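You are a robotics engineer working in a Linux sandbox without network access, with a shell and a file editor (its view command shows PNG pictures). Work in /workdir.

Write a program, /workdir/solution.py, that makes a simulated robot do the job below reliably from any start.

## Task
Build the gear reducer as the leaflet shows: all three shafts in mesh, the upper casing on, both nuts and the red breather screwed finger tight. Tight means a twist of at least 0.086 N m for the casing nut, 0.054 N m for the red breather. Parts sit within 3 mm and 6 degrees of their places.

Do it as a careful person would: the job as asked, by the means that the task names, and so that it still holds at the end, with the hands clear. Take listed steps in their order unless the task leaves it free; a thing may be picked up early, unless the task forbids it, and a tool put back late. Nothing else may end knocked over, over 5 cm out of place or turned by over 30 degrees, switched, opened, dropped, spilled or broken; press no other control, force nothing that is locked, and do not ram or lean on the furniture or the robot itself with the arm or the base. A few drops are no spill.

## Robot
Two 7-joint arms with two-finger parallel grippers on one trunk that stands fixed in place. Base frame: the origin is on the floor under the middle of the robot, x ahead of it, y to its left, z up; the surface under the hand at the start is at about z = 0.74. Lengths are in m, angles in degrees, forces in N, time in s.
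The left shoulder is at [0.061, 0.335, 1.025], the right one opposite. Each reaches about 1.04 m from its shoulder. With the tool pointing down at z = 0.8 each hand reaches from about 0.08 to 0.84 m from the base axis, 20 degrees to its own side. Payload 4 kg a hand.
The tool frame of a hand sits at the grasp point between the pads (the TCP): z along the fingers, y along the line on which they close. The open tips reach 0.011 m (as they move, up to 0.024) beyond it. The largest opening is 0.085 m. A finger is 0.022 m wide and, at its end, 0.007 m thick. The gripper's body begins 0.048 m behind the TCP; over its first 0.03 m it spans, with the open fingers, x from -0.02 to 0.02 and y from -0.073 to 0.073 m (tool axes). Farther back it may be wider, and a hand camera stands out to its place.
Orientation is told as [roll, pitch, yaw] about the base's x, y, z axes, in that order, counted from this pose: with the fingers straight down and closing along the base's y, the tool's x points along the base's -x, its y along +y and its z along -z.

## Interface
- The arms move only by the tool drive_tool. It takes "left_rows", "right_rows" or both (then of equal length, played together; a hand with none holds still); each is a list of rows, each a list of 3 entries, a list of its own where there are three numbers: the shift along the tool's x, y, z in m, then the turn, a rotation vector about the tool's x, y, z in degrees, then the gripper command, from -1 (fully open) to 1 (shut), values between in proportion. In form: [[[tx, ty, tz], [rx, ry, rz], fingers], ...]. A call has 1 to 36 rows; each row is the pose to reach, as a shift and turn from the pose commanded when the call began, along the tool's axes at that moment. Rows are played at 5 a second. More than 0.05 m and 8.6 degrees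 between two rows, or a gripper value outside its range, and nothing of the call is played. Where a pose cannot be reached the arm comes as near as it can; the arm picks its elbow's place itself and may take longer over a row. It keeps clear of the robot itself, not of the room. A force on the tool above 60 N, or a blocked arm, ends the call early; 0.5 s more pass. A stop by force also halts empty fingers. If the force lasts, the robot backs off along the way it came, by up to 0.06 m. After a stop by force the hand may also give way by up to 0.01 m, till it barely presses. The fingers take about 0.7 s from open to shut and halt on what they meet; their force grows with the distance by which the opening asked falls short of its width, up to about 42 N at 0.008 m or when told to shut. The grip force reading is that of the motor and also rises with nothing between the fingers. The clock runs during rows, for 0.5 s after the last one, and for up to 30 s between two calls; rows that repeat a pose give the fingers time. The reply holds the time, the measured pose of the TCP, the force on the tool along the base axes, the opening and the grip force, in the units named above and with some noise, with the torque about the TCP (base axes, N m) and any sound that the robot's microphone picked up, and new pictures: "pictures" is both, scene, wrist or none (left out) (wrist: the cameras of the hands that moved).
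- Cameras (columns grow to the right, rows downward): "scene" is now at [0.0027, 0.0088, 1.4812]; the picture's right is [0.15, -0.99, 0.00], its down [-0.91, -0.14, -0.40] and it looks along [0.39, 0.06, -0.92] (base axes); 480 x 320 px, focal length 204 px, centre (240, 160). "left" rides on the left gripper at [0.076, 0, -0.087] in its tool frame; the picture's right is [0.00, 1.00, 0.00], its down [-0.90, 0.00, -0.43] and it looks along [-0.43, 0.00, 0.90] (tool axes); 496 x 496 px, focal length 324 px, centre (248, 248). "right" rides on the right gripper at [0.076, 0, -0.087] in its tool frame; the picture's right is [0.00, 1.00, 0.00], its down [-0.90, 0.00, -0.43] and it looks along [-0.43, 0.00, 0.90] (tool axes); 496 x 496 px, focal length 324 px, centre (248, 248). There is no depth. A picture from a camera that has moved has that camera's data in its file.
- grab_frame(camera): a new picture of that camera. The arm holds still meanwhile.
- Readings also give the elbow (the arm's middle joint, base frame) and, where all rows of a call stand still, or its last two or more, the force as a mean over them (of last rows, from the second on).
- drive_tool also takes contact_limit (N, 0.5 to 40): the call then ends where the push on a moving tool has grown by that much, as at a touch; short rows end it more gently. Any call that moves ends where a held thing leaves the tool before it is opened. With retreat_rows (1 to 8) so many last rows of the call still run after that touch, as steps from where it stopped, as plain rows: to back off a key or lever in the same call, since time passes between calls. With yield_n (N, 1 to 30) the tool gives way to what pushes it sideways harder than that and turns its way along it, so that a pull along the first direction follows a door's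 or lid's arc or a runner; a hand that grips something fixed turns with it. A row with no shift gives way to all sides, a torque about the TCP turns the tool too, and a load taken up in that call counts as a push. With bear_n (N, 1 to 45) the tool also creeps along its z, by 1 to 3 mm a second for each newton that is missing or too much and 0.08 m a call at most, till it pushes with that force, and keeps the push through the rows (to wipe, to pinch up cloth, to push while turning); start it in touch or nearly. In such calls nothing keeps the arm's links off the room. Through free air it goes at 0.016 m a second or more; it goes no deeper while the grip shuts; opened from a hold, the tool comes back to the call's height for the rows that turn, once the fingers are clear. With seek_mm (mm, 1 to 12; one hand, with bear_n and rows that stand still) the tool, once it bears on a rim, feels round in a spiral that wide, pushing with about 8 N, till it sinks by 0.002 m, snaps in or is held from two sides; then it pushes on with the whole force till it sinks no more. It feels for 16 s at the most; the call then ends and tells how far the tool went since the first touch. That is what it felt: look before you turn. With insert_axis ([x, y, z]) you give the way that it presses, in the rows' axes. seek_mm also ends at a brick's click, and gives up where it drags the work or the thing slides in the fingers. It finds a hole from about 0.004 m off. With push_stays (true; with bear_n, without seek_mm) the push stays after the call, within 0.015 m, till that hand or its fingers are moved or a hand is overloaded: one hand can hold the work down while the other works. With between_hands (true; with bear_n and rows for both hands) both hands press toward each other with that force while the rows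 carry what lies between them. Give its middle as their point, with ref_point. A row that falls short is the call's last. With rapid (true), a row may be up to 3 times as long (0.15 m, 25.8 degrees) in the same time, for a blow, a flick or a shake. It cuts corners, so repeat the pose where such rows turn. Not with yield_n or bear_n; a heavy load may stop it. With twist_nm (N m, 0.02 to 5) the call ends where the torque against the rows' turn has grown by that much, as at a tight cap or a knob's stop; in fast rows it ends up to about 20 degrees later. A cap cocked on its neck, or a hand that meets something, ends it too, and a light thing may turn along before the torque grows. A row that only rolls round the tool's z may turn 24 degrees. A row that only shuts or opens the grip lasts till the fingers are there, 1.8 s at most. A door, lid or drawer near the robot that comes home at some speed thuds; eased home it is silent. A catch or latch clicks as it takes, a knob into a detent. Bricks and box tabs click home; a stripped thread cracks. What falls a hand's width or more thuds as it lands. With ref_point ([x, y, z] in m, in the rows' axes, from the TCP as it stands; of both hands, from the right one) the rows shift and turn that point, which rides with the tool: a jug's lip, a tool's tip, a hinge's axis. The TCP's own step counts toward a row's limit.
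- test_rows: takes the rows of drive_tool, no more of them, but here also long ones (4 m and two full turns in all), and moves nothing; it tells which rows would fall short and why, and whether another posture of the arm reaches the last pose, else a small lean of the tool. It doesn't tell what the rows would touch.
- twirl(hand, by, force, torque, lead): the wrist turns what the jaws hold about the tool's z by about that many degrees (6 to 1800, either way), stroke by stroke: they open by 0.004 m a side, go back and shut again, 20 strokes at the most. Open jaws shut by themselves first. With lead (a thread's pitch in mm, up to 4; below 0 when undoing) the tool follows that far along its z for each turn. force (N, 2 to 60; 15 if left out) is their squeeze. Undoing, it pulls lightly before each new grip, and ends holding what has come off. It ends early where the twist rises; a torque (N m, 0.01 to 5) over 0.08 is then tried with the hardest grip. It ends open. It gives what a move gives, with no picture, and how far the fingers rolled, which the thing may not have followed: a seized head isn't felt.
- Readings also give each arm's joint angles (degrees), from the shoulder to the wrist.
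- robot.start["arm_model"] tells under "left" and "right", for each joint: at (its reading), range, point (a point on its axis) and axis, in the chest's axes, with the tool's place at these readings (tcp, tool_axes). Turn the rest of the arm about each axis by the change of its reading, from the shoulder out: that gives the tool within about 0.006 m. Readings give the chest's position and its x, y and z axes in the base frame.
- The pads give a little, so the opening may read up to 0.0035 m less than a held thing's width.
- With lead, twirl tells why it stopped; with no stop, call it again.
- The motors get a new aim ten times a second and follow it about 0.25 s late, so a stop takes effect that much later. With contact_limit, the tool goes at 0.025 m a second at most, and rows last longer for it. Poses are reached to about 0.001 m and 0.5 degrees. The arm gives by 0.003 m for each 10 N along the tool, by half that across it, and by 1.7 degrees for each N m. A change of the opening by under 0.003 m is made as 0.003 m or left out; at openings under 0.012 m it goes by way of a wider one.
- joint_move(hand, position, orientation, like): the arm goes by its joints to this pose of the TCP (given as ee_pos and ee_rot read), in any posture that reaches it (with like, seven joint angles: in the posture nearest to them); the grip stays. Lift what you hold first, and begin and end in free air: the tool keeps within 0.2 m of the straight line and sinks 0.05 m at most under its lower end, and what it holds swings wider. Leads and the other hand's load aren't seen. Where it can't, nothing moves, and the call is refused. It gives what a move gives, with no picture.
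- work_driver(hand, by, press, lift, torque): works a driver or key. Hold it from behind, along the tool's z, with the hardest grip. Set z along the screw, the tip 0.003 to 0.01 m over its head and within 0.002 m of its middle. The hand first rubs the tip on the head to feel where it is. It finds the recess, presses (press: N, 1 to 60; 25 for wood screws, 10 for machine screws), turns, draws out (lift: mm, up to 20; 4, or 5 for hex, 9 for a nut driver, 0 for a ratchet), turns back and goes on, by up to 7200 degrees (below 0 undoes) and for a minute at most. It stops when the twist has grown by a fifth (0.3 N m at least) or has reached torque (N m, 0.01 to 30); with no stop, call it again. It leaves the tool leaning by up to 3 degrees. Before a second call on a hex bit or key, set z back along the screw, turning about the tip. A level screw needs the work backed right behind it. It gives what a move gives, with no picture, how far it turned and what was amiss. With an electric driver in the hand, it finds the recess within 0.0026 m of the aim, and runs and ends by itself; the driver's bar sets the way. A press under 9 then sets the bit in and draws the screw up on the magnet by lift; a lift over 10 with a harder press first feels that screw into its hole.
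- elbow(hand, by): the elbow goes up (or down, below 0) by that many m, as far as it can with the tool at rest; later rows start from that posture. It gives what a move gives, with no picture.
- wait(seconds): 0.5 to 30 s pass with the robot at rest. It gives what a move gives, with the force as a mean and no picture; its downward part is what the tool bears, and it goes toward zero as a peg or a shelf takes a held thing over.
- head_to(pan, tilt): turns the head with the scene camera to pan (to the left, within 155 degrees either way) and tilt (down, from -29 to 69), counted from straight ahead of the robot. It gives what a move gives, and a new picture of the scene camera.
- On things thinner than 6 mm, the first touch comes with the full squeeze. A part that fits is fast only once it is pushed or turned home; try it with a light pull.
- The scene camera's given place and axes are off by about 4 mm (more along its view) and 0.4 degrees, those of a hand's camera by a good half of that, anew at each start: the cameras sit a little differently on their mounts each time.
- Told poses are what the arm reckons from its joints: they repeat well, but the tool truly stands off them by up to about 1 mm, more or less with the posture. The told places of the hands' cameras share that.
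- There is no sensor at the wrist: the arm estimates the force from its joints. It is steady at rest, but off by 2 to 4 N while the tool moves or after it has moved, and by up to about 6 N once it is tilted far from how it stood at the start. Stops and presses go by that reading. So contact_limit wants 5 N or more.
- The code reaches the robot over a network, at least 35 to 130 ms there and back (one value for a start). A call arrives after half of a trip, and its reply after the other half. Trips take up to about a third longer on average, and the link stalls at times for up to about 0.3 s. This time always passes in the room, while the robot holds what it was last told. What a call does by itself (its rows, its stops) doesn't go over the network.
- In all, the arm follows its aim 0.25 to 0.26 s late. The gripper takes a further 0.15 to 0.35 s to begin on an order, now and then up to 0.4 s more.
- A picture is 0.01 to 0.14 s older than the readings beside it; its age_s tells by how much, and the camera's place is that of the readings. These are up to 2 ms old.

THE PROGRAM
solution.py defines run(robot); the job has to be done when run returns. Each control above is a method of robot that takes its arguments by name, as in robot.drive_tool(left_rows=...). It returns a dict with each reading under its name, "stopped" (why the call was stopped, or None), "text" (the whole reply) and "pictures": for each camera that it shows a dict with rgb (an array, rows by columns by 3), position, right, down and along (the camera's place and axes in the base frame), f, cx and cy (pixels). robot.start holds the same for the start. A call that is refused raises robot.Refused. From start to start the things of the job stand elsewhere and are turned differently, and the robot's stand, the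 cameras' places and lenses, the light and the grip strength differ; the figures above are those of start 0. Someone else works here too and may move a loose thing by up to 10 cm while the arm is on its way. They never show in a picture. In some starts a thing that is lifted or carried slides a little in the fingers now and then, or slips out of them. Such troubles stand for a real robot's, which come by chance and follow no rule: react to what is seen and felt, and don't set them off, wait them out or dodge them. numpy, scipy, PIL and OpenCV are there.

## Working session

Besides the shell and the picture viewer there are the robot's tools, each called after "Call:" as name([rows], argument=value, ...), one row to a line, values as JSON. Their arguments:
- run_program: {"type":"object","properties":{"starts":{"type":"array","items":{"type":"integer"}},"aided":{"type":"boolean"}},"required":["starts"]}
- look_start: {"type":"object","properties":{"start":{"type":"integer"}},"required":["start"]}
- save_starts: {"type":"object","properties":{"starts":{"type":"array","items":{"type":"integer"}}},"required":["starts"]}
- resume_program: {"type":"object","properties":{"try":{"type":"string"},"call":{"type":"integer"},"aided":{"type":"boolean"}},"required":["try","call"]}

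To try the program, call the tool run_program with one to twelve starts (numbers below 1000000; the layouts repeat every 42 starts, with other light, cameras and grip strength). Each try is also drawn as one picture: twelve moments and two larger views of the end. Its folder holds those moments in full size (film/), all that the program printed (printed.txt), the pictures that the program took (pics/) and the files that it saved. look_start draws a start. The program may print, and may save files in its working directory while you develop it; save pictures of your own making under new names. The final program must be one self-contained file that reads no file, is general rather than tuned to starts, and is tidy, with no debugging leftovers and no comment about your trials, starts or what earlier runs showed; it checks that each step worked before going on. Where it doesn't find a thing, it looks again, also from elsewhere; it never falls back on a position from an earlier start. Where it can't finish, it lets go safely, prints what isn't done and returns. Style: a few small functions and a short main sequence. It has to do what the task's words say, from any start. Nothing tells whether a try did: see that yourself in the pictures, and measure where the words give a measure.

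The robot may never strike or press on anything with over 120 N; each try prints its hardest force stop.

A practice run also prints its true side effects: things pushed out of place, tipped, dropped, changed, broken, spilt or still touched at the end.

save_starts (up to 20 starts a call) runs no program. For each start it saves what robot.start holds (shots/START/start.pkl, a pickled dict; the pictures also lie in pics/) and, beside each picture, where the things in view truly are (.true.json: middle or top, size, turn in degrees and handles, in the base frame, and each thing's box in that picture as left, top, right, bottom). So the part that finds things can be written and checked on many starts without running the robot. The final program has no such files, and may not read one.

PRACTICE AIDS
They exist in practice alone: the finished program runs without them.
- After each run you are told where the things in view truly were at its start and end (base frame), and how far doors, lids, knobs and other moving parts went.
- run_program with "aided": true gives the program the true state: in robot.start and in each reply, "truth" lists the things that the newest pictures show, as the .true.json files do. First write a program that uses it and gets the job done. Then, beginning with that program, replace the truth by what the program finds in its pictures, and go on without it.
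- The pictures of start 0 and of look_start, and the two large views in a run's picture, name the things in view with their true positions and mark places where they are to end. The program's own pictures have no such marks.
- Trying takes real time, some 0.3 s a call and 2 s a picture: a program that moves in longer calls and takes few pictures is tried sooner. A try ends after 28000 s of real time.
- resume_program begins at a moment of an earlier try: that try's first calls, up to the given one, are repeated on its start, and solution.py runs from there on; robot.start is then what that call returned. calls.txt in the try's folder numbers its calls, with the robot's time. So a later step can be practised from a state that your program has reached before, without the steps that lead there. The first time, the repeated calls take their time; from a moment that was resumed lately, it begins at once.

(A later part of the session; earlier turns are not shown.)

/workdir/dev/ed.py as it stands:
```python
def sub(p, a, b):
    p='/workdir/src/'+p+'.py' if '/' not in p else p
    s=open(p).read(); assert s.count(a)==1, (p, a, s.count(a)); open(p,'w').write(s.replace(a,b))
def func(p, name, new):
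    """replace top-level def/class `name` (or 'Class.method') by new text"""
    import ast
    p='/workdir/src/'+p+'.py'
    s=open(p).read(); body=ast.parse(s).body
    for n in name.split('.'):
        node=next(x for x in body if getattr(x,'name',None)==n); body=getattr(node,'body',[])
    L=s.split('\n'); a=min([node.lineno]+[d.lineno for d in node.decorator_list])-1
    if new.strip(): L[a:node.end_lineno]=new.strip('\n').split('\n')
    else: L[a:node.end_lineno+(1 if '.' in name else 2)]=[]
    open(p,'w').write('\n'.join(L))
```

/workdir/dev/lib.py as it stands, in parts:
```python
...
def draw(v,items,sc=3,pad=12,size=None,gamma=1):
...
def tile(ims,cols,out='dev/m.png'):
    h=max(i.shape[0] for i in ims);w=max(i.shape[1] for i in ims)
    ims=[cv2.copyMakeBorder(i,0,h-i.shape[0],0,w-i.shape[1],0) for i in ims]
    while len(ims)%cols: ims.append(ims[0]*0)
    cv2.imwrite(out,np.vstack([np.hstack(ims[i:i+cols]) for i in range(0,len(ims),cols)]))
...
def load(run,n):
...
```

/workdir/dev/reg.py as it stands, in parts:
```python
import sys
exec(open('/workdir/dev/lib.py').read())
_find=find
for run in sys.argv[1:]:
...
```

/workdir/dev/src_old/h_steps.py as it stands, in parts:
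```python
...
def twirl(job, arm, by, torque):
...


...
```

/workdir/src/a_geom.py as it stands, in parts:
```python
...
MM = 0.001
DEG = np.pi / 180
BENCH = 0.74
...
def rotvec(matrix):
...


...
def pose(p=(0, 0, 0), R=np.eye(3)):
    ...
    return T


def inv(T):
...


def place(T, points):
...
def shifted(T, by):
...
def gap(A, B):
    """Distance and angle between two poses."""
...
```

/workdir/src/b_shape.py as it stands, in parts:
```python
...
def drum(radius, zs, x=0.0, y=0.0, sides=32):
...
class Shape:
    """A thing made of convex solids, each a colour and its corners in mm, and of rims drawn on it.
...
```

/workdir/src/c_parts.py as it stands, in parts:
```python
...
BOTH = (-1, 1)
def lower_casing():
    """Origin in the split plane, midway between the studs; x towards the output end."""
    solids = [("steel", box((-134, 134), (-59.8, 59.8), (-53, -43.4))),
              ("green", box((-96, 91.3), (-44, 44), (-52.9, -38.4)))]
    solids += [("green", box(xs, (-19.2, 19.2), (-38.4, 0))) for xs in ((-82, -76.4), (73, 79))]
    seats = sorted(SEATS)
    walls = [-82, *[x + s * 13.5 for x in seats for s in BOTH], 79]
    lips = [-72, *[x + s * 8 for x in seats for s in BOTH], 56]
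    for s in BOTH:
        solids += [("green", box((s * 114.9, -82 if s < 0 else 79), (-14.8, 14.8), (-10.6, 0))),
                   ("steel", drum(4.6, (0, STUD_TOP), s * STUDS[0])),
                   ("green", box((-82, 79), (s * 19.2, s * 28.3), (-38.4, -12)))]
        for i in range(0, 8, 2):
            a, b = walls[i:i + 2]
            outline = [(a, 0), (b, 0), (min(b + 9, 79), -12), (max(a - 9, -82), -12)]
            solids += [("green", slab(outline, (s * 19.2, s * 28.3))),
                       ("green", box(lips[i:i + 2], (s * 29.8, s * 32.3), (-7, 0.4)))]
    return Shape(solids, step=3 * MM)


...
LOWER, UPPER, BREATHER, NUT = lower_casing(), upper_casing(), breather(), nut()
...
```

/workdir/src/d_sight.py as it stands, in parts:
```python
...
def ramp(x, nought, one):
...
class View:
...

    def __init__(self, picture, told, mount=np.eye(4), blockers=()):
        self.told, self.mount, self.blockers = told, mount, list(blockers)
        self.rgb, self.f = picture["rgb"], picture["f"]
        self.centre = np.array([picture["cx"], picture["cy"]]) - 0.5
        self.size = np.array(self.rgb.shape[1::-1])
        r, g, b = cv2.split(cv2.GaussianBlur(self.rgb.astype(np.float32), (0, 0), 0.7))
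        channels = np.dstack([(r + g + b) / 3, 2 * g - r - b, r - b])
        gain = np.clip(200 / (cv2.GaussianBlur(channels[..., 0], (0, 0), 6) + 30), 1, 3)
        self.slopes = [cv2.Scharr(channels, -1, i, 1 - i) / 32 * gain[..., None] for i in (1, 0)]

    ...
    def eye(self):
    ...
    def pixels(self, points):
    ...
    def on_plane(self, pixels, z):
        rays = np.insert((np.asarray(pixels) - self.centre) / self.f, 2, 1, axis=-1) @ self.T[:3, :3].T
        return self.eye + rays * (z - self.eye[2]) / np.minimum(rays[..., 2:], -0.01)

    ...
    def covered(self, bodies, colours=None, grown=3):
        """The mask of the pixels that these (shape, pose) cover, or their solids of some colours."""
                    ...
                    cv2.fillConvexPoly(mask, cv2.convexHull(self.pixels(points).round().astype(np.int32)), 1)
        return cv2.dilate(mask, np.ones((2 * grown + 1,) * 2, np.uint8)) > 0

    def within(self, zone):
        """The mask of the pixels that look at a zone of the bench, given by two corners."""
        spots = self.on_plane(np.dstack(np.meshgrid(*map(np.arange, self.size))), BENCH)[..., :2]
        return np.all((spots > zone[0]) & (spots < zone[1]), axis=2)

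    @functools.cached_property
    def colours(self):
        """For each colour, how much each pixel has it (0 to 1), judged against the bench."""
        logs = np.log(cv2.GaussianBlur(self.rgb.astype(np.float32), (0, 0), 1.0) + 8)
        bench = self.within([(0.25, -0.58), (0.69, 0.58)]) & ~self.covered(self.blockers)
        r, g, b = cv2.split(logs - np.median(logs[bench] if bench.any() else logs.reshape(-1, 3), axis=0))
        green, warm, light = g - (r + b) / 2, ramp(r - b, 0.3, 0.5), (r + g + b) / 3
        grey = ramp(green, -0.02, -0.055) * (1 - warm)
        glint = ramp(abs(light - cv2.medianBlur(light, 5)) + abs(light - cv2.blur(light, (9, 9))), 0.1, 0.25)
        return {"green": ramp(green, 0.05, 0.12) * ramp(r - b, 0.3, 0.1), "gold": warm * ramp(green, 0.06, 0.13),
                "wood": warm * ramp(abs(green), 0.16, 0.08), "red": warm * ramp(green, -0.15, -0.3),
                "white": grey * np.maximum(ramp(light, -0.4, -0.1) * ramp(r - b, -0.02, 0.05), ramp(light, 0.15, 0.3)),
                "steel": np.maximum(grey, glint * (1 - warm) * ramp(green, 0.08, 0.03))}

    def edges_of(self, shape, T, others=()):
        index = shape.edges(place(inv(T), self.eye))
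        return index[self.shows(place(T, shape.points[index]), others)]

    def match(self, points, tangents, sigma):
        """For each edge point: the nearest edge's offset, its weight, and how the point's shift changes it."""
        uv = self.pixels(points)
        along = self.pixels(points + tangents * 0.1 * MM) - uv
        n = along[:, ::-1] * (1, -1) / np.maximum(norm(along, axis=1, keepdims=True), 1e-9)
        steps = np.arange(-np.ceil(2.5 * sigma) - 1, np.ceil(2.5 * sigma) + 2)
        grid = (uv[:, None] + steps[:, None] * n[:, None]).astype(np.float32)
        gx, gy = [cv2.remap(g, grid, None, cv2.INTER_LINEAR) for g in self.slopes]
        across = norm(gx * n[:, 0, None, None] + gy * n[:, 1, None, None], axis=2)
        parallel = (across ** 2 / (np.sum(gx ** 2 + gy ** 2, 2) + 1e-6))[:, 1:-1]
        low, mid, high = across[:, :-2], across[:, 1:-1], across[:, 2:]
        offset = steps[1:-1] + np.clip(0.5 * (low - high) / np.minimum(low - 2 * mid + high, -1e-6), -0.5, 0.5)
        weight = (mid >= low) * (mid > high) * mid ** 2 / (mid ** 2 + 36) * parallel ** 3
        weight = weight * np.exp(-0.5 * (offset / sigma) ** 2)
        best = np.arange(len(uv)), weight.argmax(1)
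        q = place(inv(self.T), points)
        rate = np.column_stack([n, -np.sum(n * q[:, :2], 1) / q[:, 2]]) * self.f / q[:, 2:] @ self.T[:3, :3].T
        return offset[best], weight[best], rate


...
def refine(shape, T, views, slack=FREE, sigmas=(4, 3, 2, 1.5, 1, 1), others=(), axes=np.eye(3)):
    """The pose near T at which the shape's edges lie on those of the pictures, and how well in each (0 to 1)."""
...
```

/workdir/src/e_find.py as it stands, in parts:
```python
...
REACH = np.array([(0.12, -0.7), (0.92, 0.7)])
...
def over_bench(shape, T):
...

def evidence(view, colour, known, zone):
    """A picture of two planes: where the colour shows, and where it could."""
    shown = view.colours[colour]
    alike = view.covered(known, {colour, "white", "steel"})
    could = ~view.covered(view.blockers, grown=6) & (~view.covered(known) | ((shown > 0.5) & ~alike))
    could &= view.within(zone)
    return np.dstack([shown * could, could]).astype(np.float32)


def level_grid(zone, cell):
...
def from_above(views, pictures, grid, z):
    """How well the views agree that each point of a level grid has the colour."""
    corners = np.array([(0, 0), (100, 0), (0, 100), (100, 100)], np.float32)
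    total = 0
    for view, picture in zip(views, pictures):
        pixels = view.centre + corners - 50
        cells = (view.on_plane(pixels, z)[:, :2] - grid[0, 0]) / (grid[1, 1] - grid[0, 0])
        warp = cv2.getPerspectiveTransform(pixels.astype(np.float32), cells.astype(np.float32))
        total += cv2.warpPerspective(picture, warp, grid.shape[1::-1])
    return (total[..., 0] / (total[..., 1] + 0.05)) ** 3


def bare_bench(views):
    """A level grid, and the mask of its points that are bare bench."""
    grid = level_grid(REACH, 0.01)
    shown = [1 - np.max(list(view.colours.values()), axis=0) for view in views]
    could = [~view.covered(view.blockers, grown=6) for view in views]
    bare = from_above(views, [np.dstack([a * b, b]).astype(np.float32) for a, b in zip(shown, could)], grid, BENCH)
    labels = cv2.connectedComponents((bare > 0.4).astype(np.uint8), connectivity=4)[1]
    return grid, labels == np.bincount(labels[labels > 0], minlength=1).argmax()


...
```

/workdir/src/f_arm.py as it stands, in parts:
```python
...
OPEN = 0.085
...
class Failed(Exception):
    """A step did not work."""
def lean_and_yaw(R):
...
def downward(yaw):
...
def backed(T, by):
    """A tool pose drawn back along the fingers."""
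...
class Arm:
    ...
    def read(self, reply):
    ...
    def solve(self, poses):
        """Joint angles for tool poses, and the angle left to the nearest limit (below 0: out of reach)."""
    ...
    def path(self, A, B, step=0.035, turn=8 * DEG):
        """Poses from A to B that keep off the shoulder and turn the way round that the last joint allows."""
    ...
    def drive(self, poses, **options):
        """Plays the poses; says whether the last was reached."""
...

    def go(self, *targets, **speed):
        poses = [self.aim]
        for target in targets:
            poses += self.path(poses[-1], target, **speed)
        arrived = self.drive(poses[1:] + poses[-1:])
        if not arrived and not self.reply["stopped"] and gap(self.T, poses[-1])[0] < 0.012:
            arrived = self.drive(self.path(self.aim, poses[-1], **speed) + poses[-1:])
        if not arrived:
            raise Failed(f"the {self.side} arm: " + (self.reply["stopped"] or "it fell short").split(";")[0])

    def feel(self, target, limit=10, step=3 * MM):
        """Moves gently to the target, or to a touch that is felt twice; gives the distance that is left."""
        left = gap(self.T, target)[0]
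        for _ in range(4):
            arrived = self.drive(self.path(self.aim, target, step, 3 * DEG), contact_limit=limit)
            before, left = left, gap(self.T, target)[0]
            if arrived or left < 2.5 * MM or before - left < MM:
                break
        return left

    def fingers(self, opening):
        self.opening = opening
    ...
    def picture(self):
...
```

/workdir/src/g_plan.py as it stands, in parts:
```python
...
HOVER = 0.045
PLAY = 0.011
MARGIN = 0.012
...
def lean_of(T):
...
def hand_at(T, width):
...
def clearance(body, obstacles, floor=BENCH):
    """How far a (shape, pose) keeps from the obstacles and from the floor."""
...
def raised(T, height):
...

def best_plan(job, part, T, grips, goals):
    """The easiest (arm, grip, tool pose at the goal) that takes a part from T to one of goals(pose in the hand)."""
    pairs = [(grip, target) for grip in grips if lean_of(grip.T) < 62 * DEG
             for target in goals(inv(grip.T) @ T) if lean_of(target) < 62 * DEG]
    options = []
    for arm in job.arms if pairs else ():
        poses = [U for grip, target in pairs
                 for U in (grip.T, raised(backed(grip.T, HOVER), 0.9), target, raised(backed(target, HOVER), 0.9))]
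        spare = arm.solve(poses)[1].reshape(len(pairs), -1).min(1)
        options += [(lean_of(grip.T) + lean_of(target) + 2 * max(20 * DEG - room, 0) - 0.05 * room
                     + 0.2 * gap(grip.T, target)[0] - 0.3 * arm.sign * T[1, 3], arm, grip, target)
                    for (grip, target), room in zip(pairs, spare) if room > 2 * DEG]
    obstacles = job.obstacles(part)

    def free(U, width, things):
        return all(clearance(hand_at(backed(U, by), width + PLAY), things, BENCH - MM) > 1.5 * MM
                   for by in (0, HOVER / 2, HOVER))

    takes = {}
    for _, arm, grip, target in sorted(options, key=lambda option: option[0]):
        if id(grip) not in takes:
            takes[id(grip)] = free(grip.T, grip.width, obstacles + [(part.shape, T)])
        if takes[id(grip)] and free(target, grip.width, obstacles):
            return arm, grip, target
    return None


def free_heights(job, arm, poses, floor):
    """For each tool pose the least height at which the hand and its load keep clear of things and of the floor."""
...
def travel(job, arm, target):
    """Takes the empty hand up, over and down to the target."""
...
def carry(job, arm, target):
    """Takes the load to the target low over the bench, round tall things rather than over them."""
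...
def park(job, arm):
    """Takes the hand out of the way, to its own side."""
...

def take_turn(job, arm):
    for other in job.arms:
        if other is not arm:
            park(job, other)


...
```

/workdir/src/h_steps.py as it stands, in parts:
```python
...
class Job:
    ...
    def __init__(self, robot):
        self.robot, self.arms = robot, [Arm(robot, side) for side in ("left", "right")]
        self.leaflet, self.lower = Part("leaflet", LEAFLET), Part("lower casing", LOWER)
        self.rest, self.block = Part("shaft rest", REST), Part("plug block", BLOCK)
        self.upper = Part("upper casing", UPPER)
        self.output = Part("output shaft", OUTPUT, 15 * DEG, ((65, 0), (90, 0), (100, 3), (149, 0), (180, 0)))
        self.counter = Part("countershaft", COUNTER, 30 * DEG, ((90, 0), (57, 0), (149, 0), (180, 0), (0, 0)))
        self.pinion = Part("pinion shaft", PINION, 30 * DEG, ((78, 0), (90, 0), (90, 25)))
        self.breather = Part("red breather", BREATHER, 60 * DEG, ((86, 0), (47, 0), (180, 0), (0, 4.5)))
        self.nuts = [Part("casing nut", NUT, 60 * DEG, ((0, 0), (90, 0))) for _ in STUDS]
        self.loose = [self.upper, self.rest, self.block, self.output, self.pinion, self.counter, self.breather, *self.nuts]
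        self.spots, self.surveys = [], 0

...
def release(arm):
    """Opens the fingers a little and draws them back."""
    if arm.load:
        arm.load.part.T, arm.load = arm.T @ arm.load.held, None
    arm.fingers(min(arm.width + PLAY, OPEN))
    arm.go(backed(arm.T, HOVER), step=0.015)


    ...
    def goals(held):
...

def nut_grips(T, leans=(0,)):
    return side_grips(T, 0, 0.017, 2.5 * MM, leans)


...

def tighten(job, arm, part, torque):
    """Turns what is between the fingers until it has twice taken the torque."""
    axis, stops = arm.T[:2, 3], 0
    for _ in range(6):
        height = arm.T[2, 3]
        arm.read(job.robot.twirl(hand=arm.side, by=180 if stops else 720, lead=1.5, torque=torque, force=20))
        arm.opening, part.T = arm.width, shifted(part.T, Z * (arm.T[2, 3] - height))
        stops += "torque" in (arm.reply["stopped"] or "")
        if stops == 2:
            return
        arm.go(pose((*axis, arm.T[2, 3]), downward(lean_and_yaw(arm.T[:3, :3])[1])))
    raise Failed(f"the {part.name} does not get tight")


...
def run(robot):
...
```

View /workdir/dev/m.png

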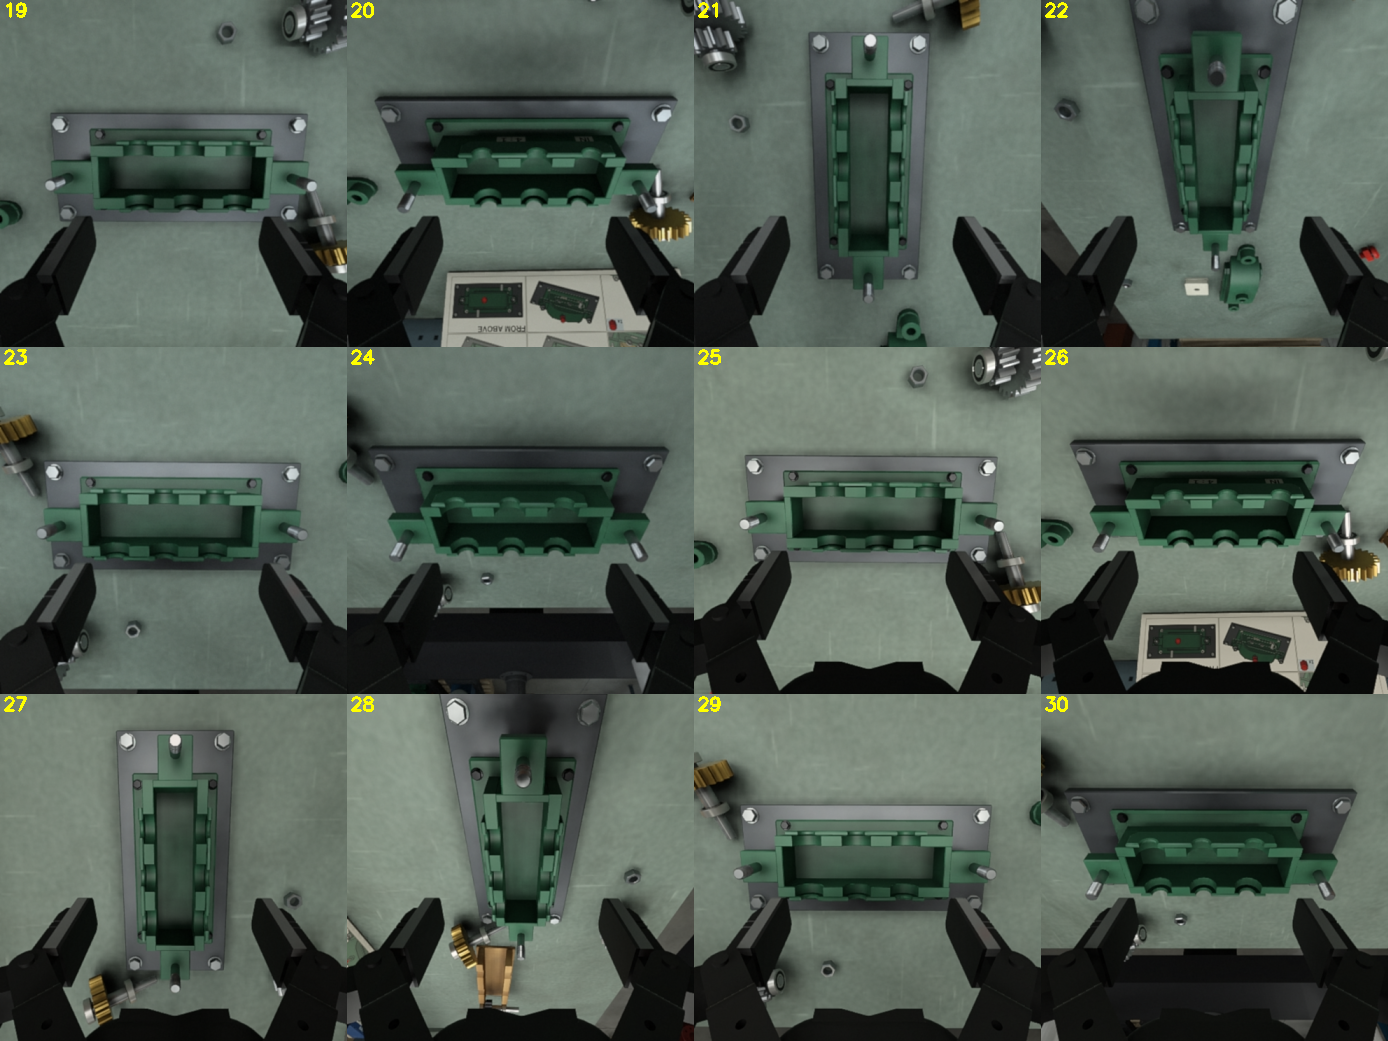

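```bash
cd /workdir && grep -h -E '^# (find|settle|reach_for|check_load|take_stock|STEP|MISHAP)' runs/017_start19/log.txt | sed -E 's/ x\[[^]]*\]//' | cut -c1-190 | sed -n 9,200p | grep -v -E 'find (upper|shaft rest|plug|red|casing nut)' | head -80; python3 - <<'E'
import glob,re,collections,numpy as np
d=collections.defaultdict(list)
for f in glob.glob('/workdir/runs/01[567]*/log.txt'):
    if 'start19' in f: continue
    for l in open(f):
        m=re.match(r'# (settle|reach_for|check_load|true_up) (.*?) v\[.* s\[(.*)\]',l)
        if m: d[m[1],m[2]].append(np.mean([float(x) for x in m[3].split(',')]))
for k,v in sorted(d.items()): print(k,len(v),np.round(np.sort(v)[:8],2),np.round(np.median(v),2))
E
```

```text
# find countershaft [716.5, 312.5, 772.9] z[0.067, -0.998, -0.004] [8.3s]
# STEP 2 output shaft
# settle output shaft v[31, 32] [466.1, 199.6, 767.9] z[-0.471, 0.784, 0.404] moved [-0.1, 0.1, -1.0] s[0.5, 0.53]
# reach_for OUTPUT v[33] [465.7, 198.9, 768.6] z[-0.464, 0.781, 0.419] moved [-0.4, -0.7, 0.2] [0.8, 0.4, -0.3] s[0.66]
# check_load OUTPUT v[34] [465.4, 199.1, 782.8] z[-0.47, 0.777, 0.419] moved [0.0, 0.3, 0.3] [0.1, 0.1, 0.4] s[0.58]
# MISHAP the left arm: stopped in row 8 (left hand): the held thing left the tool
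# STEP 3 output shaft
# find output shaft [625.6, 400.7, 774.5] z[0.991, -0.077, 0.112] [6.6s]
# find pinion shaft [716.4, 312.2, 772.9] z[-0.06, 0.998, -0.023] [4.4s]
# find countershaft None [9.6s]
# find output shaft [621.4, 403.9, 777.7] z[0.997, -0.06, -0.043] [9.2s]
# find pinion shaft None [6.1s]
# find countershaft [716.5, 312.3, 772.7] z[0.064, -0.998, 0.01] [12.2s]
# settle output shaft v[71, 72] [622.2, 402.6, 778.8] z[0.996, -0.084, 0.04] moved [0.8, -1.2, 1.1] s[0.31, 0.28]
# MISHAP the output shaft is not where it was
# STEP 4 output shaft
# find output shaft [621.5, 403.9, 778.4] z[0.996, -0.037, -0.076] [7.0s]
# find pinion shaft [719.3, 312.4, 774.6] z[-0.158, 0.985, -0.073] [4.6s]
# find countershaft None [9.7s]
# find output shaft [622.0, 402.6, 776.5] z[0.998, -0.049, -0.034] [9.0s]
# find pinion shaft [716.4, 311.9, 773.1] z[-0.062, 0.998, -0.032] [6.0s]
# find countershaft None [13.1s]
# settle output shaft v[109, 110] [622.2, 402.7, 778.6] z[0.996, -0.084, 0.04] moved [0.3, 0.1, 2.1] s[0.32, 0.29]
# reach_for OUTPUT v[111] [621.9, 403.6, 779.1] z[0.997, -0.073, 0.037] moved [-0.3, 0.9, 0.5] [0.4, 0.1, 0.7] s[0.28]
# check_load OUTPUT v[112] [622.8, 401.9, 792.0] z[0.998, -0.057, 0.02] moved [0.6, -1.3, 0.0] [-0.5, 1.1, 0.9] s[0.24]
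# check_load OUTPUT v[112] [622.7, 401.6, 793.6] z[0.997, -0.07, 0.029] moved [0.5, -1.6, 1.6] [-3.2, 0.8, 0.1] s[0.27]
# MISHAP the output shaft has shifted in the fingers
# STEP 5 output shaft
# find output shaft None [6.6s]
# find pinion shaft [622.3, 403.5, 781.7] z[0.995, -0.092, 0.023] [4.0s]
# find countershaft [716.4, 312.5, 772.5] z[0.062, -0.998, -0.002] [7.8s]
# find output shaft [622.2, 404.5, 777.7] z[0.997, -0.068, -0.022] [7.3s]
# find pinion shaft [716.2, 312.2, 772.4] z[-0.052, 0.998, -0.018] [4.7s]
# find countershaft None [10.7s]
# settle output shaft v[149, 150] [622.7, 403.3, 780.4] z[0.995, -0.092, 0.033] moved [0.5, -1.2, 2.7] s[0.32, 0.29]
# reach_for OUTPUT v[151] [622.4, 403.9, 780.7] z[0.996, -0.087, 0.035] moved [-0.3, 0.6, 0.3] [0.3, -0.1, 0.3] s[0.28]
# check_load OUTPUT v[152] [622.6, 401.8, 794.8] z[0.997, -0.077, 0.026] moved [0.0, -1.9, 0.1] [-1.8, 0.7, 0.5] s[0.31]
# check_load OUTPUT v[152] [622.6, 401.7, 794.6] z[0.997, -0.078, 0.023] moved [-0.1, -2.0, -0.1] [-2.0, 0.8, 0.5] s[0.28]
# MISHAP the output shaft has shifted in the fingers
# STEP 6 output shaft
# find output shaft [626.7, 400.5, 772.4] z[0.988, -0.074, 0.137] [5.7s]
# find pinion shaft [716.4, 312.2, 772.6] z[-0.057, 0.998, -0.017] [3.8s]
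# find countershaft None [8.0s]
# find output shaft None [8.7s]
# find pinion shaft [622.3, 403.3, 782.6] z[0.996, -0.084, 0.016] [5.5s]
# find countershaft [716.5, 312.2, 772.5] z[0.063, -0.998, 0.009] [11.7s]
# MISHAP the output shaft was not found
# STEP 7 output shaft
# find output shaft [621.9, 404.2, 777.6] z[0.997, -0.025, -0.074] [5.9s]
# find pinion shaft [715.9, 311.9, 773.1] z[-0.042, 0.998, -0.038] [4.2s]
# find countershaft None [8.3s]
# find output shaft [622.2, 403.3, 779.7] z[0.998, -0.054, -0.022] [7.5s]
# find pinion shaft [716.4, 312.0, 772.9] z[-0.063, 0.998, -0.029] [4.8s]
# find countershaft None [10.9s]
# settle output shaft v[225, 226] [622.5, 403.0, 779.5] z[0.996, -0.08, 0.039] moved [0.4, -0.3, -0.2] s[0.32, 0.27]
# MISHAP the output shaft is not where it was
# STEP 8 output shaft
# find output shaft [621.5, 404.6, 778.0] z[0.996, -0.058, -0.061] [5.3s]
# find pinion shaft [715.8, 312.4, 776.3] z[-0.093, 0.995, -0.049] [3.0s]
# find countershaft [797.5, -145.4, 759.3] z[0.852, -0.139, 0.505] [6.8s]
# settle output shaft v[245, 246] [622.6, 403.1, 781.2] z[0.995, -0.089, 0.034] moved [1.1, -1.5, 3.3] s[0.31, 0.28]
# MISHAP the output shaft is not where it wasTraceback (most recent call last):
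  File "<stdin>", line 7, in <module>
ValueError: could not convert string to float: ''
```

```bash
cd /workdir && /usr/bin/time -v python3 dev/reg.py 017_start8 2>&1 | grep -E 'start8|Maximum res' || python3 - <<'E'
import subprocess,resource
print(subprocess.run(['python3','dev/reg.py','017_start8'],capture_output=True,text=True).stdout, resource.getrusage(resource.RUSAGE_CHILDREN).ru_maxrss/1e3)
E
```

```text
017_start8 33s upper 0mm 0d s0.70 | shaft 0mm 0d s0.61 | plug 0mm 0d s0.80 | output 0mm 0d s0.45 | pinion 0mm 0d s0.43 | countershaft 0mm 0d s0.45 | red 0mm 0d s0.48 | casing 0mm 0d s0.71 | casing 0mm 0d s0.66
 475.312
```

```bash
cd /workdir && cat > dev/sc.py <<'E'
import glob,re,collections,numpy as np,sys
d=collections.defaultdict(list)
for f in glob.glob(f'/workdir/runs/{sys.argv[1]}*/log.txt'):
    if '017_start19' in f: continue
    for l in open(f):
        m=re.match(r'# (settle|reach_for|check_load|true_up|take_stock|\w+) (.*?) v\[.* s\[(.+)\]',l)
        if m: d[m[1],m[2]].append(np.mean([float(x) for x in m[3].split(',')]))
for k,v in sorted(d.items()): print(k,len(v),np.round(np.sort(v)[:8],2),np.round(np.median(v),2))
E
python3 dev/sc.py '01[567]'; cat runs/017_start19/printed.txt | tail -30 | cut -c1-300
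```

```text
('aim', 'BLOCK') 5 [0.59 0.63 0.69 0.76 0.82] 0.69
('aim', 'LOWER') 29 [0.53 0.54 0.55 0.56 0.56 0.56 0.57 0.58] 0.63
('aim', 'UPPER') 17 [0.39 0.41 0.41 0.51 0.52 0.52 0.52 0.55] 0.55
('check_load', 'BREATHER') 42 [0.37 0.39 0.41 0.43 0.45 0.46 0.48 0.48] 0.54
('check_load', 'COUNTER') 24 [0.44 0.45 0.46 0.49 0.51 0.52 0.52 0.52] 0.55
('check_load', 'NUT') 55 [0.26 0.26 0.26 0.26 0.26 0.27 0.27 0.27] 0.46
('check_load', 'OUTPUT') 23 [0.45 0.51 0.53 0.54 0.55 0.55 0.56 0.56] 0.57
('check_load', 'PINION') 24 [0.44 0.45 0.46 0.47 0.48 0.49 0.51 0.52] 0.53
('check_load', 'UPPER') 24 [0.49 0.51 0.53 0.57 0.59 0.59 0.6  0.61] 0.62
('get_bearings', 'LEAFLET') 14 [0.04 0.09 0.09 0.09 0.1  0.1  0.1  0.11] 0.11
('reach_for', 'BREATHER') 23 [0.47 0.48 0.49 0.51 0.53 0.53 0.53 0.57] 0.6
('reach_for', 'COUNTER') 14 [0.02 0.44 0.48 0.52 0.53 0.56 0.56 0.56] 0.56
('reach_for', 'NUT') 41 [0.02 0.24 0.28 0.36 0.36 0.38 0.38 0.4 ] 0.65
('reach_for', 'OUTPUT') 12 [0.54 0.55 0.56 0.57 0.58 0.58 0.6  0.61] 0.59
('reach_for', 'PINION') 12 [0.46 0.47 0.48 0.48 0.49 0.51 0.52 0.52] 0.52
('reach_for', 'UPPER') 12 [0.57 0.58 0.58 0.61 0.65 0.65 0.68 0.69] 0.66
('settle', 'BLOCK') 1 [0.84] 0.84
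('settle', 'BREATHER') 2 [0.6  0.64] 0.62
('settle', 'NUT') 4 [0.56 0.56 0.7  0.72] 0.63
('settle', 'casing nut') 64 [0.11 0.14 0.39 0.45 0.5  0.5  0.51 0.51] 0.64
('settle', 'countershaft') 33 [0.38 0.44 0.47 0.47 0.48 0.48 0.48 0.5 ] 0.57
('settle', 'output shaft') 35 [0.42 0.44 0.44 0.46 0.47 0.47 0.48 0.5 ] 0.58
('settle', 'pinion shaft') 27 [0.42 0.43 0.43 0.45 0.46 0.46 0.47 0.49] 0.52
('settle', 'plug block') 13 [0.76 0.8  0.8  0.8  0.81 0.81 0.82 0.82] 0.82
('settle', 'red breather') 34 [0.52 0.53 0.55 0.56 0.56 0.56 0.57 0.57] 0.6
('settle', 'upper casing') 24 [0.5  0.51 0.52 0.54 0.55 0.56 0.57 0.58] 0.62
('take_stock', 'casing nut') 5 [0.65 0.65 0.66 0.66 0.67] 0.66
('take_stock', 'countershaft') 2 [0.45 0.51] 0.48
('take_stock', 'upper casing') 1 [0.45] 0.45
('true_up', 'BLOCK') 5 [0.74 0.76 0.82 0.82 0.88] 0.82
('true_up', 'LOWER') 32 [0.64 0.64 0.64 0.66 0.66 0.66 0.66 0.66] 0.68
('true_up', 'UPPER') 24 [0.38 0.49 0.5  0.5  0.5  0.51 0.52 0.52] 0.55
the left arm: stopped in row 8 (left hand): the held thing left the tool
the output shaft is not where it was
the output shaft has shifted in the fingers
the output shaft has shifted in the fingers
the output shaft was not found
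the output shaft is not where it was
the output shaft is not where it was
Not done: output shaft, countershaft, pinion shaft, upper casing, casing nut, casing nut, red breather
```

```bash
cd /workdir && cat > dev/b1.py <<'E'
exec(open('/workdir/dev/lib.py').read())
run='017_start8'
st=pickle.load(open(f'runs/{run}/state1.pkl','rb'))
T=st['parts'][1][0]
import sys
r,x,y,z0,z1,zw,rw=[float(a) for a in sys.argv[1:8]]
ex=Shape([("steel",drum(r,(zw,z1),sx*x,sy*y,24)) for sx in BOTH for sy in BOTH]+[("steel",drum(rw,(z0,zw),sx*x,sy*y,24)) for sx in BOTH for sy in BOTH],step=MM)
ims=[]
for n in (19,20,22,28):
    v=load(run,n); v.mount=st['arms'][v.d['side']=='right'][0]
    for sx,sy in itertools.product(BOTH,BOTH):
        c=v.pixels(place(T,[(sx*x*MM,sy*y*MM,z1*MM)]))[0]
        if not (20<c[0]<476 and 20<c[1]<476): continue
        lo=(c-20).astype(int); im=cv2.resize(v.rgb[lo[1]:lo[1]+40,lo[0]:lo[0]+40,::-1],None,fx=7,fy=7,interpolation=cv2.INTER_CUBIC)
        for u in (v.pixels(place(T,ex.points[v.edges_of(ex,T)]))-lo+.5)*7-.5: cv2.circle(im,tuple(u.astype(int)),1,(255,0,255),-1)
        ims.append(im)
tile(ims,5)
E
python3 dev/b1.py 7.5 122 48 -43.4 -36 -42 9
```

```text
(no output)
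```

View /workdir/dev/m.png

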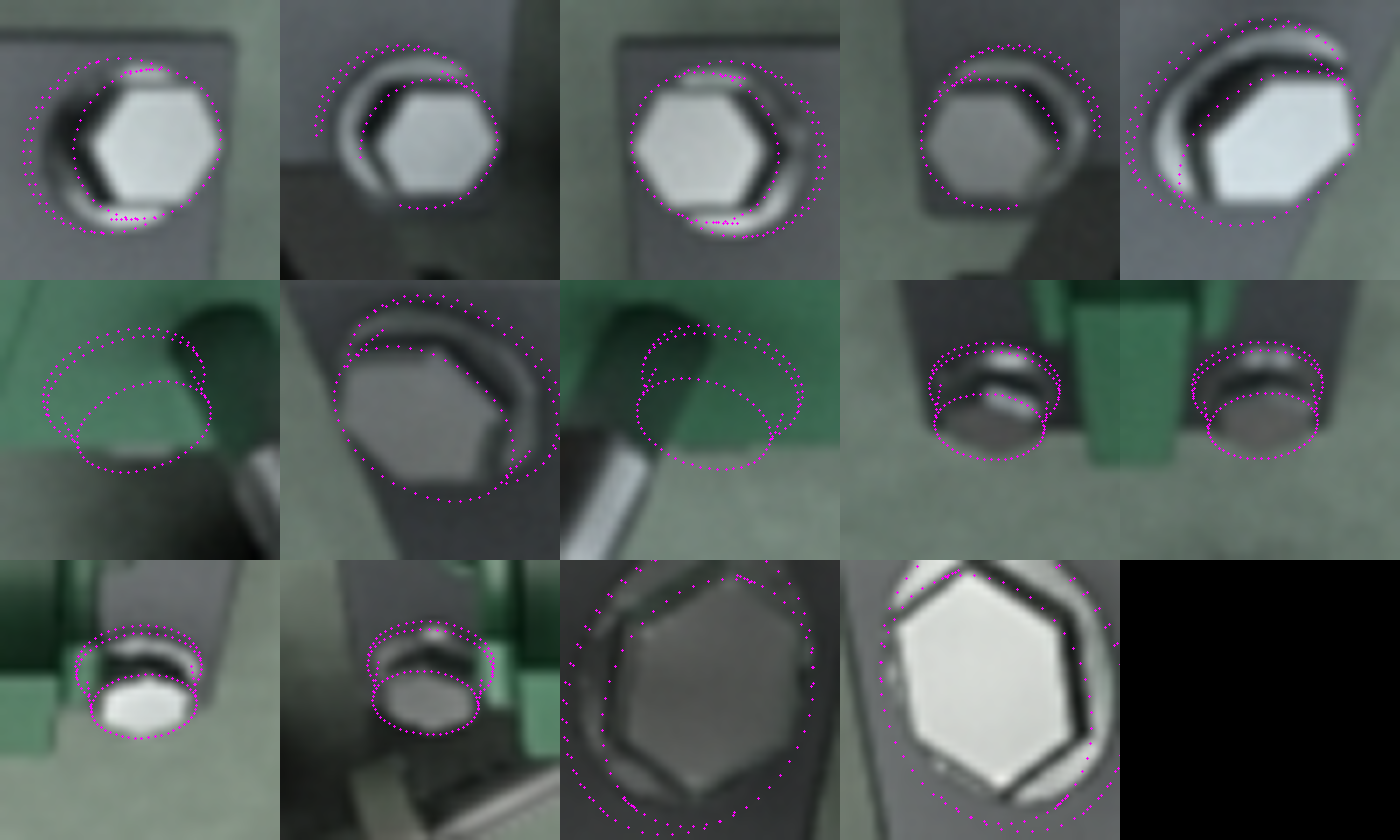

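```bash
cd /workdir && cat > dev/b2.py <<'E'
exec(open('/workdir/dev/lib.py').read())
run='017_start8'
st=pickle.load(open(f'runs/{run}/state1.pkl','rb'))
T=st['parts'][1][0]
V=[load(run,n) for n in range(19,31)]
for v in V: v.mount=st['arms'][v.d['side']=='right'][0]
bolt=Shape([("steel",drum(7,(1.4,7.4),sides=6)),("steel",drum(8.1,(0,1.4)))],step=MM)
screw=Shape([("steel",drum(4.4,(0,4),sides=6))],step=MM)
ims=[]
for sh,pts in ((bolt,[(sx*122,sy*48,-43.4) for sx in BOTH for sy in BOTH]),(screw,[(x,sy*37,-38.4) for x in (-88,84) for sy in BOTH])):
  for p in pts:
    U,s=refine(sh,T@pose(np.array(p)*MM),V,(3,3,3,.01,.01,30),others=[(LOWER,T)])
    D=inv(T)@U; print(np.round(D[:3,3]*1e3,1),np.round(rotvec(D[:3,:3])/DEG),np.round(s,2))
    for v in (V[0],V[4]):
        if len(v.edges_of(sh,U))>5: ims.append(draw(v,[(sh,U)],size=200))
tile(ims,8)
E
python3 dev/b2.py
```

```text
[-123.2  -48.2  -44.3] [ 0. -0.  4.] [0.54 0.58 0.52 0.5  0.56 0.   0.57 0.59 0.64 0.57 0.55 0.12]
[-123.2   48.   -44.2] [-0. -0. -0.] [0.61 0.51 0.57 0.51 0.58 0.48 0.56 0.57 0.65 0.48 0.59 0.48]
[123.3 -48.1 -44.8] [ 0. -0. -3.] [0.53 0.49 0.57 0.29 0.56 0.   0.59 0.53 0.6  0.54 0.62 0.04]
[123.3  48.3 -44.9] [-0.  0.  1.] [0.56 0.   0.53 0.42 0.56 0.41 0.57 0.02 0.53 0.52 0.52 0.43]
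[-85.1 -38.1 -37.5] [ 0. -0.  5.] [0.27 0.38 0.47 0.3  0.   0.   0.29 0.38 0.21 0.22 0.   0.  ]
[-85.2  37.6 -38.1] [ 0. -0.  7.] [0.   0.   0.45 0.31 0.28 0.41 0.   0.   0.27 0.23 0.31 0.4 ]
[ 82.1 -37.9 -38.3] [-0.  0.  1.] [0.25 0.38 0.5  0.42 0.   0.   0.31 0.43 0.54 0.33 0.13 0.  ]
[ 82.4  37.9 -39. ] [ 0. -0. 19.] [0.   0.   0.34 0.22 0.31 0.35 0.12 0.   0.45 0.29 0.35 0.31]
```

View /workdir/dev/m.png

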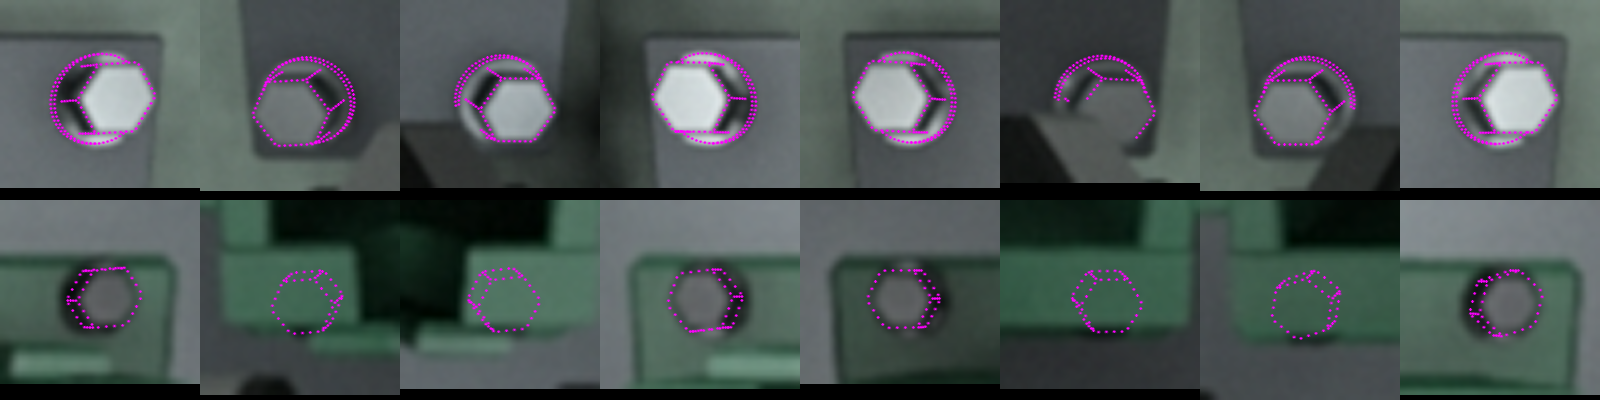

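```bash
cd /workdir && cp -r src dev/src_017 && cat > dev/e1.py <<'E'
exec(open('/workdir/dev/ed.py').read())
sub('c_parts','''        for i in range(0, 8, 2):
''','''        solids += [("steel", drum(4.2, (-38.4, -35), x, s * 38, 12)) for x in (-85, 82.2)]
        solids += [("steel", drum(radius, zs, x, s * 48.1, sides)) for x in (-123.2, 123.2)
                   for radius, zs, sides in ((8.1, (-43.4, -42.5), 16), (7, (-42.5, -37), 6))]
        for i in range(0, 8, 2):
''')
func('d_sight','View.__init__','''
    def __init__(self, picture, told, mount=np.eye(4), blockers=()):
        self.told, self.mount, self.blockers = told, mount, list(blockers)
        self.rgb, self.f = picture["rgb"], picture["f"]
        self.centre = np.array([picture["cx"], picture["cy"]]) - 0.5
        self.size = np.array(self.rgb.shape[1::-1])
''')
sub('d_sight','''    def edges_of(self, shape''','''    @functools.lru_cache(maxsize=32)
    def slopes(self):
        """How brightness and hue change along the columns and the rows, in 32nds; raised where it is dark."""
        r, g, b = cv2.split(cv2.GaussianBlur(self.rgb.astype(np.float32), (0, 0), 0.7))
        channels = np.dstack([(r + g + b) / 3, 2 * g - r - b, r - b])
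        gain = np.clip(200 / (cv2.GaussianBlur(channels[..., 0], (0, 0), 6) + 30), 1, 3)
        return [(cv2.Scharr(channels, -1, i, 1 - i) * gain[..., None]).astype(np.int16) for i in (1, 0)]

    def edges_of(self, shape''')
sub('d_sight','''cv2.INTER_LINEAR) for g in self.slopes]''','''cv2.INTER_LINEAR) / 32 for g in self.slopes()]''')
sub('d_sight','''        return {"green": ramp(green, 0.05, 0.12) * ramp(r - b, 0.3, 0.1), "gold": warm * ramp(green, 0.06, 0.13),
                "wood": warm * ramp(abs(green), 0.16, 0.08), "red": warm * ramp(green, -0.15, -0.3),
                "white": grey * np.maximum(ramp(light, -0.4, -0.1) * ramp(r - b, -0.02, 0.05), ramp(light, 0.15, 0.3)),
                "steel": np.maximum(grey, glint * (1 - warm) * ramp(green, 0.08, 0.03))}
''','''        bright = np.maximum(ramp(light, -0.4, -0.1) * ramp(r - b, -0.02, 0.05), ramp(light, 0.15, 0.3))
        shares = {"green": ramp(green, 0.05, 0.12) * ramp(r - b, 0.3, 0.1), "gold": warm * ramp(green, 0.06, 0.13),
                  "wood": warm * ramp(abs(green), 0.16, 0.08), "red": warm * ramp(green, -0.15, -0.3),
                  "white": grey * bright, "steel": np.maximum(grey, glint * (1 - warm) * ramp(green, 0.08, 0.03))}
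        return {colour: share.astype(np.float16) for colour, share in shares.items()}
''')
sub('d_sight','''        return self.eye + rays * (z - self.eye[2])''','''        return self.eye + rays * (z - self.eye[2])''')
sub('e_find','''    return np.dstack([shown * could, could]).astype(np.float32)''','''    return np.dstack([shown * could * 255, could * 255]).astype(np.uint8)''')
sub('e_find','''        total += cv2.warpPerspective(picture, warp, grid.shape[1::-1])''','''        total += cv2.warpPerspective(picture, warp, grid.shape[1::-1]) / np.float32(255)''')
func('e_find','bare_bench','''
def bare_bench(views):
    """A level grid, and the mask of its points that are bare bench."""
    grid = level_grid(REACH, 0.01)
    pictures = [two_planes(1 - np.max(list(view.colours.values()), axis=0), ~view.covered(view.blockers, grown=6))
                for view in views]
    labels = cv2.connectedComponents((from_above(views, pictures, grid, BENCH) > 0.4).astype(np.uint8), connectivity=4)[1]
    return grid, labels == np.bincount(labels[labels > 0], minlength=1).argmax()
''')
func('e_find','evidence','''
def two_planes(shown, could):
    return (np.dstack([shown * could, could]) * 255).astype(np.uint8)


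def evidence(view, colour, known, zone):
    """A picture of two planes: where the colour shows, and where it could."""
    shown = view.colours[colour]
    alike = view.covered(known, {colour, "white", "steel"})
    could = ~view.covered(view.blockers, grown=6) & (~view.covered(known) | ((shown > 0.5) & ~alike))
    return two_planes(shown, could & view.within(zone))
''')
E
python3 dev/e1.py; cat > dev/rss.py <<'E'
import subprocess,resource,sys
print(subprocess.run(['python3']+sys.argv[1:],capture_output=True,text=True), resource.getrusage(resource.RUSAGE_CHILDREN).ru_maxrss/1e3)
E
python3 dev/rss.py dev/reg.py 017_start8; python3 dev/rss.py dev/lib.py
```

```text
CompletedProcess(args=['python3', 'dev/reg.py', '017_start8'], returncode=0, stdout='017_start8 36s upper 0mm 0d s0.70 | shaft 0mm 0d s0.61 | plug 0mm 0d s0.80 | output 0mm 0d s0.45 | pinion 0mm 0d s0.43 | countershaft 0mm 0d s0.45 | red 0mm 0d s0.48 | casing 0mm 0d s0.71 | casing 0mm 0d s0.66\n', stderr='') 280.976
CompletedProcess(args=['python3', 'dev/lib.py'], returncode=0, stdout='', stderr='') 126.724
```

```bash
cd /workdir && cat > dev/e2.py <<'E'
exec(open('/workdir/dev/ed.py').read())
sub('d_sight','''    @functools.lru_cache(maxsize=32)
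''','''    @functools.cached_property
''')
sub('d_sight','self.slopes()]','self.slopes]')
func('f_arm','Arm.go','''
    def go(self, *targets, **speed):
        """Moves through the targets; where the arm falls short it raises its elbow and goes on."""
        poses = [self.aim]
        for target in targets:
            poses += self.path(poses[-1], target, **speed)
        for _ in range(3):
            if self.drive(poses[1:] + poses[-1:]):
                return
            if self.reply["stopped"]:
                break
            nearest = np.argmin([np.dot(gap(self.T, T), (1, 0.2)) for T in poses])
            self.raise_elbow()
            poses = [self.aim, *self.path(self.aim, poses[nearest], **speed), *poses[nearest + 1:]]
        raise Failed(f"the {self.side} arm: " + (self.reply["stopped"] or "it fell short").split(";")[0])

    def raise_elbow(self):
        """Brings the arm back to the posture that solve() reckons with, if it has strayed from it."""
        if abs(self.joints[2]) > 30 * DEG:
            self.read(self.robot.elbow(hand=self.side, by=0.2))
''')
sub('h_steps','''    take_turn(job, arm)
    travel(job, arm, backed(grip.T, HOVER))
''','''    take_turn(job, arm)
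    job.tried.append(grip.T)
    travel(job, arm, backed(grip.T, HOVER))
    arm.raise_elbow()
''')
sub('h_steps','self.spots, self.surveys = [], 0','self.spots, self.tried, self.surveys = [], [], 0')
func('g_plan','best_plan','''
def best_plan(job, part, T, grips, goals):
    """The easiest (arm, grip, tool pose at the goal) that takes a part from T to one of goals(pose in the hand)."""
    obstacles, takes = job.obstacles(part), {}
    pairs = [(grip, target) for grip in grips if lean_of(grip.T) < 62 * DEG
             for target in goals(inv(grip.T) @ T) if lean_of(target) < 62 * DEG]

    def effort(arm, grip, target, room):
        repeats = sum(np.dot(gap(grip.T, U), (1, 0.05)) < 0.02 for U in job.tried)
        return (lean_of(grip.T) + lean_of(target) + 2 * max(20 * DEG - room, 0) - 0.05 * room
                + 0.2 * gap(grip.T, target)[0] - 0.3 * arm.sign * T[1, 3] + 0.4 * repeats)

    def free(U, width, things):
        return all(clearance(hand_at(backed(U, by), width + PLAY), things, BENCH - MM) > 1.5 * MM
                   for by in (0, HOVER / 2, HOVER))

    poses = [V for grip, target in pairs for U in (grip.T, target) for V in (U, raised(backed(U, HOVER), 0.9))]
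    options = [(arm, *pair, room) for arm in job.arms if pairs
               for pair, room in zip(pairs, arm.solve(poses)[1].reshape(-1, 4).min(1)) if room > 2 * DEG]
    for arm, grip, target, _ in sorted(options, key=lambda option: effort(*option)):
        if id(grip) not in takes:
            takes[id(grip)] = free(grip.T, grip.width, obstacles + [(part.shape, T)])
        if takes[id(grip)] and free(target, grip.width, obstacles):
            return arm, grip, target
    return None
''')
sub('h_steps','''            part.T, arm.load = arm.T @ arm.load.held, None
            return
''','''            part.T, arm.load = pose(centre - Z * LEAD, (arm.T @ arm.load.held)[:3, :3]), None
            return
''')
sub('h_steps','''def nut_grips(''','''LEAD = 1.5 * MM


def nut_grips(''')
func('h_steps','tighten','''
def tighten(job, arm, part, grip, seat, torque):
    """Turns the part until it has twice taken the torque, and keeps the fingers level with it as it sinks."""
    axis, above, stops = arm.T[:2, 3], grip.T[2, 3] - part.T[2, 3], 0
    for _ in range(9):
        arm.fingers(grip.width + PLAY)
        arm.go(pose((*axis, part.T[2, 3] + above), downward(lean_and_yaw(arm.T[:3, :3])[1])), step=2 * MM)
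        arm.read(job.robot.twirl(hand=arm.side, by=180 if stops else 540, lead=LEAD / MM, torque=torque, force=20))
        part.T = raised(shifted(part.T, -Z * LEAD * arm.reply["fingers rolled"] / 360), seat[2, 3])
        stops += "torque" in (arm.reply["stopped"] or "")
        if stops == 2:
            return
    raise Failed(f"the {part.name} does not get tight")
''')
sub('h_steps','tighten(job, arm, part, torque)\n    release','tighten(job, arm, part, grips(part.T)[0], seat, torque)\n    release')
func('h_steps','let_go','''
def put_down(job, arm):
    """Lays down a load that may have slid: under the hand if the bench is bare there, else where it was taken."""
    load = arm.load
    end = shifted(arm.T, -Z * over_bench(load.part.shape, arm.T @ load.held))
    bodies = hand_at(end, OPEN), (load.part.shape, end @ load.held)
    if min(clearance(body, job.obstacles(load.part), 0) for body in bodies) < MARGIN:
        end, load.held = load.grip.T, inv(arm.T) @ shifted(arm.T @ load.held, -Z * 0.015)
        carry(job, arm, shifted(end, Z * 0.03))
    arm.feel(shifted(end, -Z * 4 * MM), 7, 2 * MM)


def let_go(job):
    """Puts down what a hand still holds, and takes both hands out of the way."""
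    for arm in sorted(job.arms, key=lambda arm: arm.T[2, 3]):
        arm.read(job.robot.wait(seconds=0.5))
        try:
            if arm.load and arm.width > 3 * MM:
                put_down(job, arm)
        finally:
            if arm.load or (arm.opening < OPEN and free_heights(job, arm, [arm.T], BENCH)[0] > arm.T[2, 3]):
                release(arm)
        park(job, arm)
''')
E
python3 dev/e2.py; grep -h "fingers rolled" -r runs/017_start8/calls.txt | head -3; grep -h twirl runs/017*/log.txt | awk '{print $NF}' | sort | uniq -c | sort -rn | head -30; grep -n "twirl" -A12 runs/017_start8/calls.txt | head -20
```

```text
     19 720.0
      8 2.0
      6 0.0
      2 349.0
      2 1.0
      1 682.0
      1 560.0
      1 555.0
      1 550.0
      1 549.0
      1 529.0
      1 370.0
      1 360.0
      1 353.0
      1 345.0
      1 344.0
184:184 562.5 s twirl
185-185 563.7 s drive_tool
186:186 608.1 s twirl
187-187 609.2 s drive_tool
188:188 611.5 s twirl
189-189 612.7 s drive_tool
190:190 615.0 s twirl
191-191 616.1 s drive_tool
192:192 618.4 s twirl
193-193 619.6 s drive_tool
194:194 621.9 s twirl
195-195 623.0 s drive_tool
196-196 624.3 s wait
197-197 626.2 s drive_tool
198-198 628.0 s drive_tool
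199-199 634.0 s drive_tool
200-200 635.2 s wait
201-201 640.1 s drive_tool
202-202 641.0 s drive_tool
203-203 643.8 s drive_tool
```

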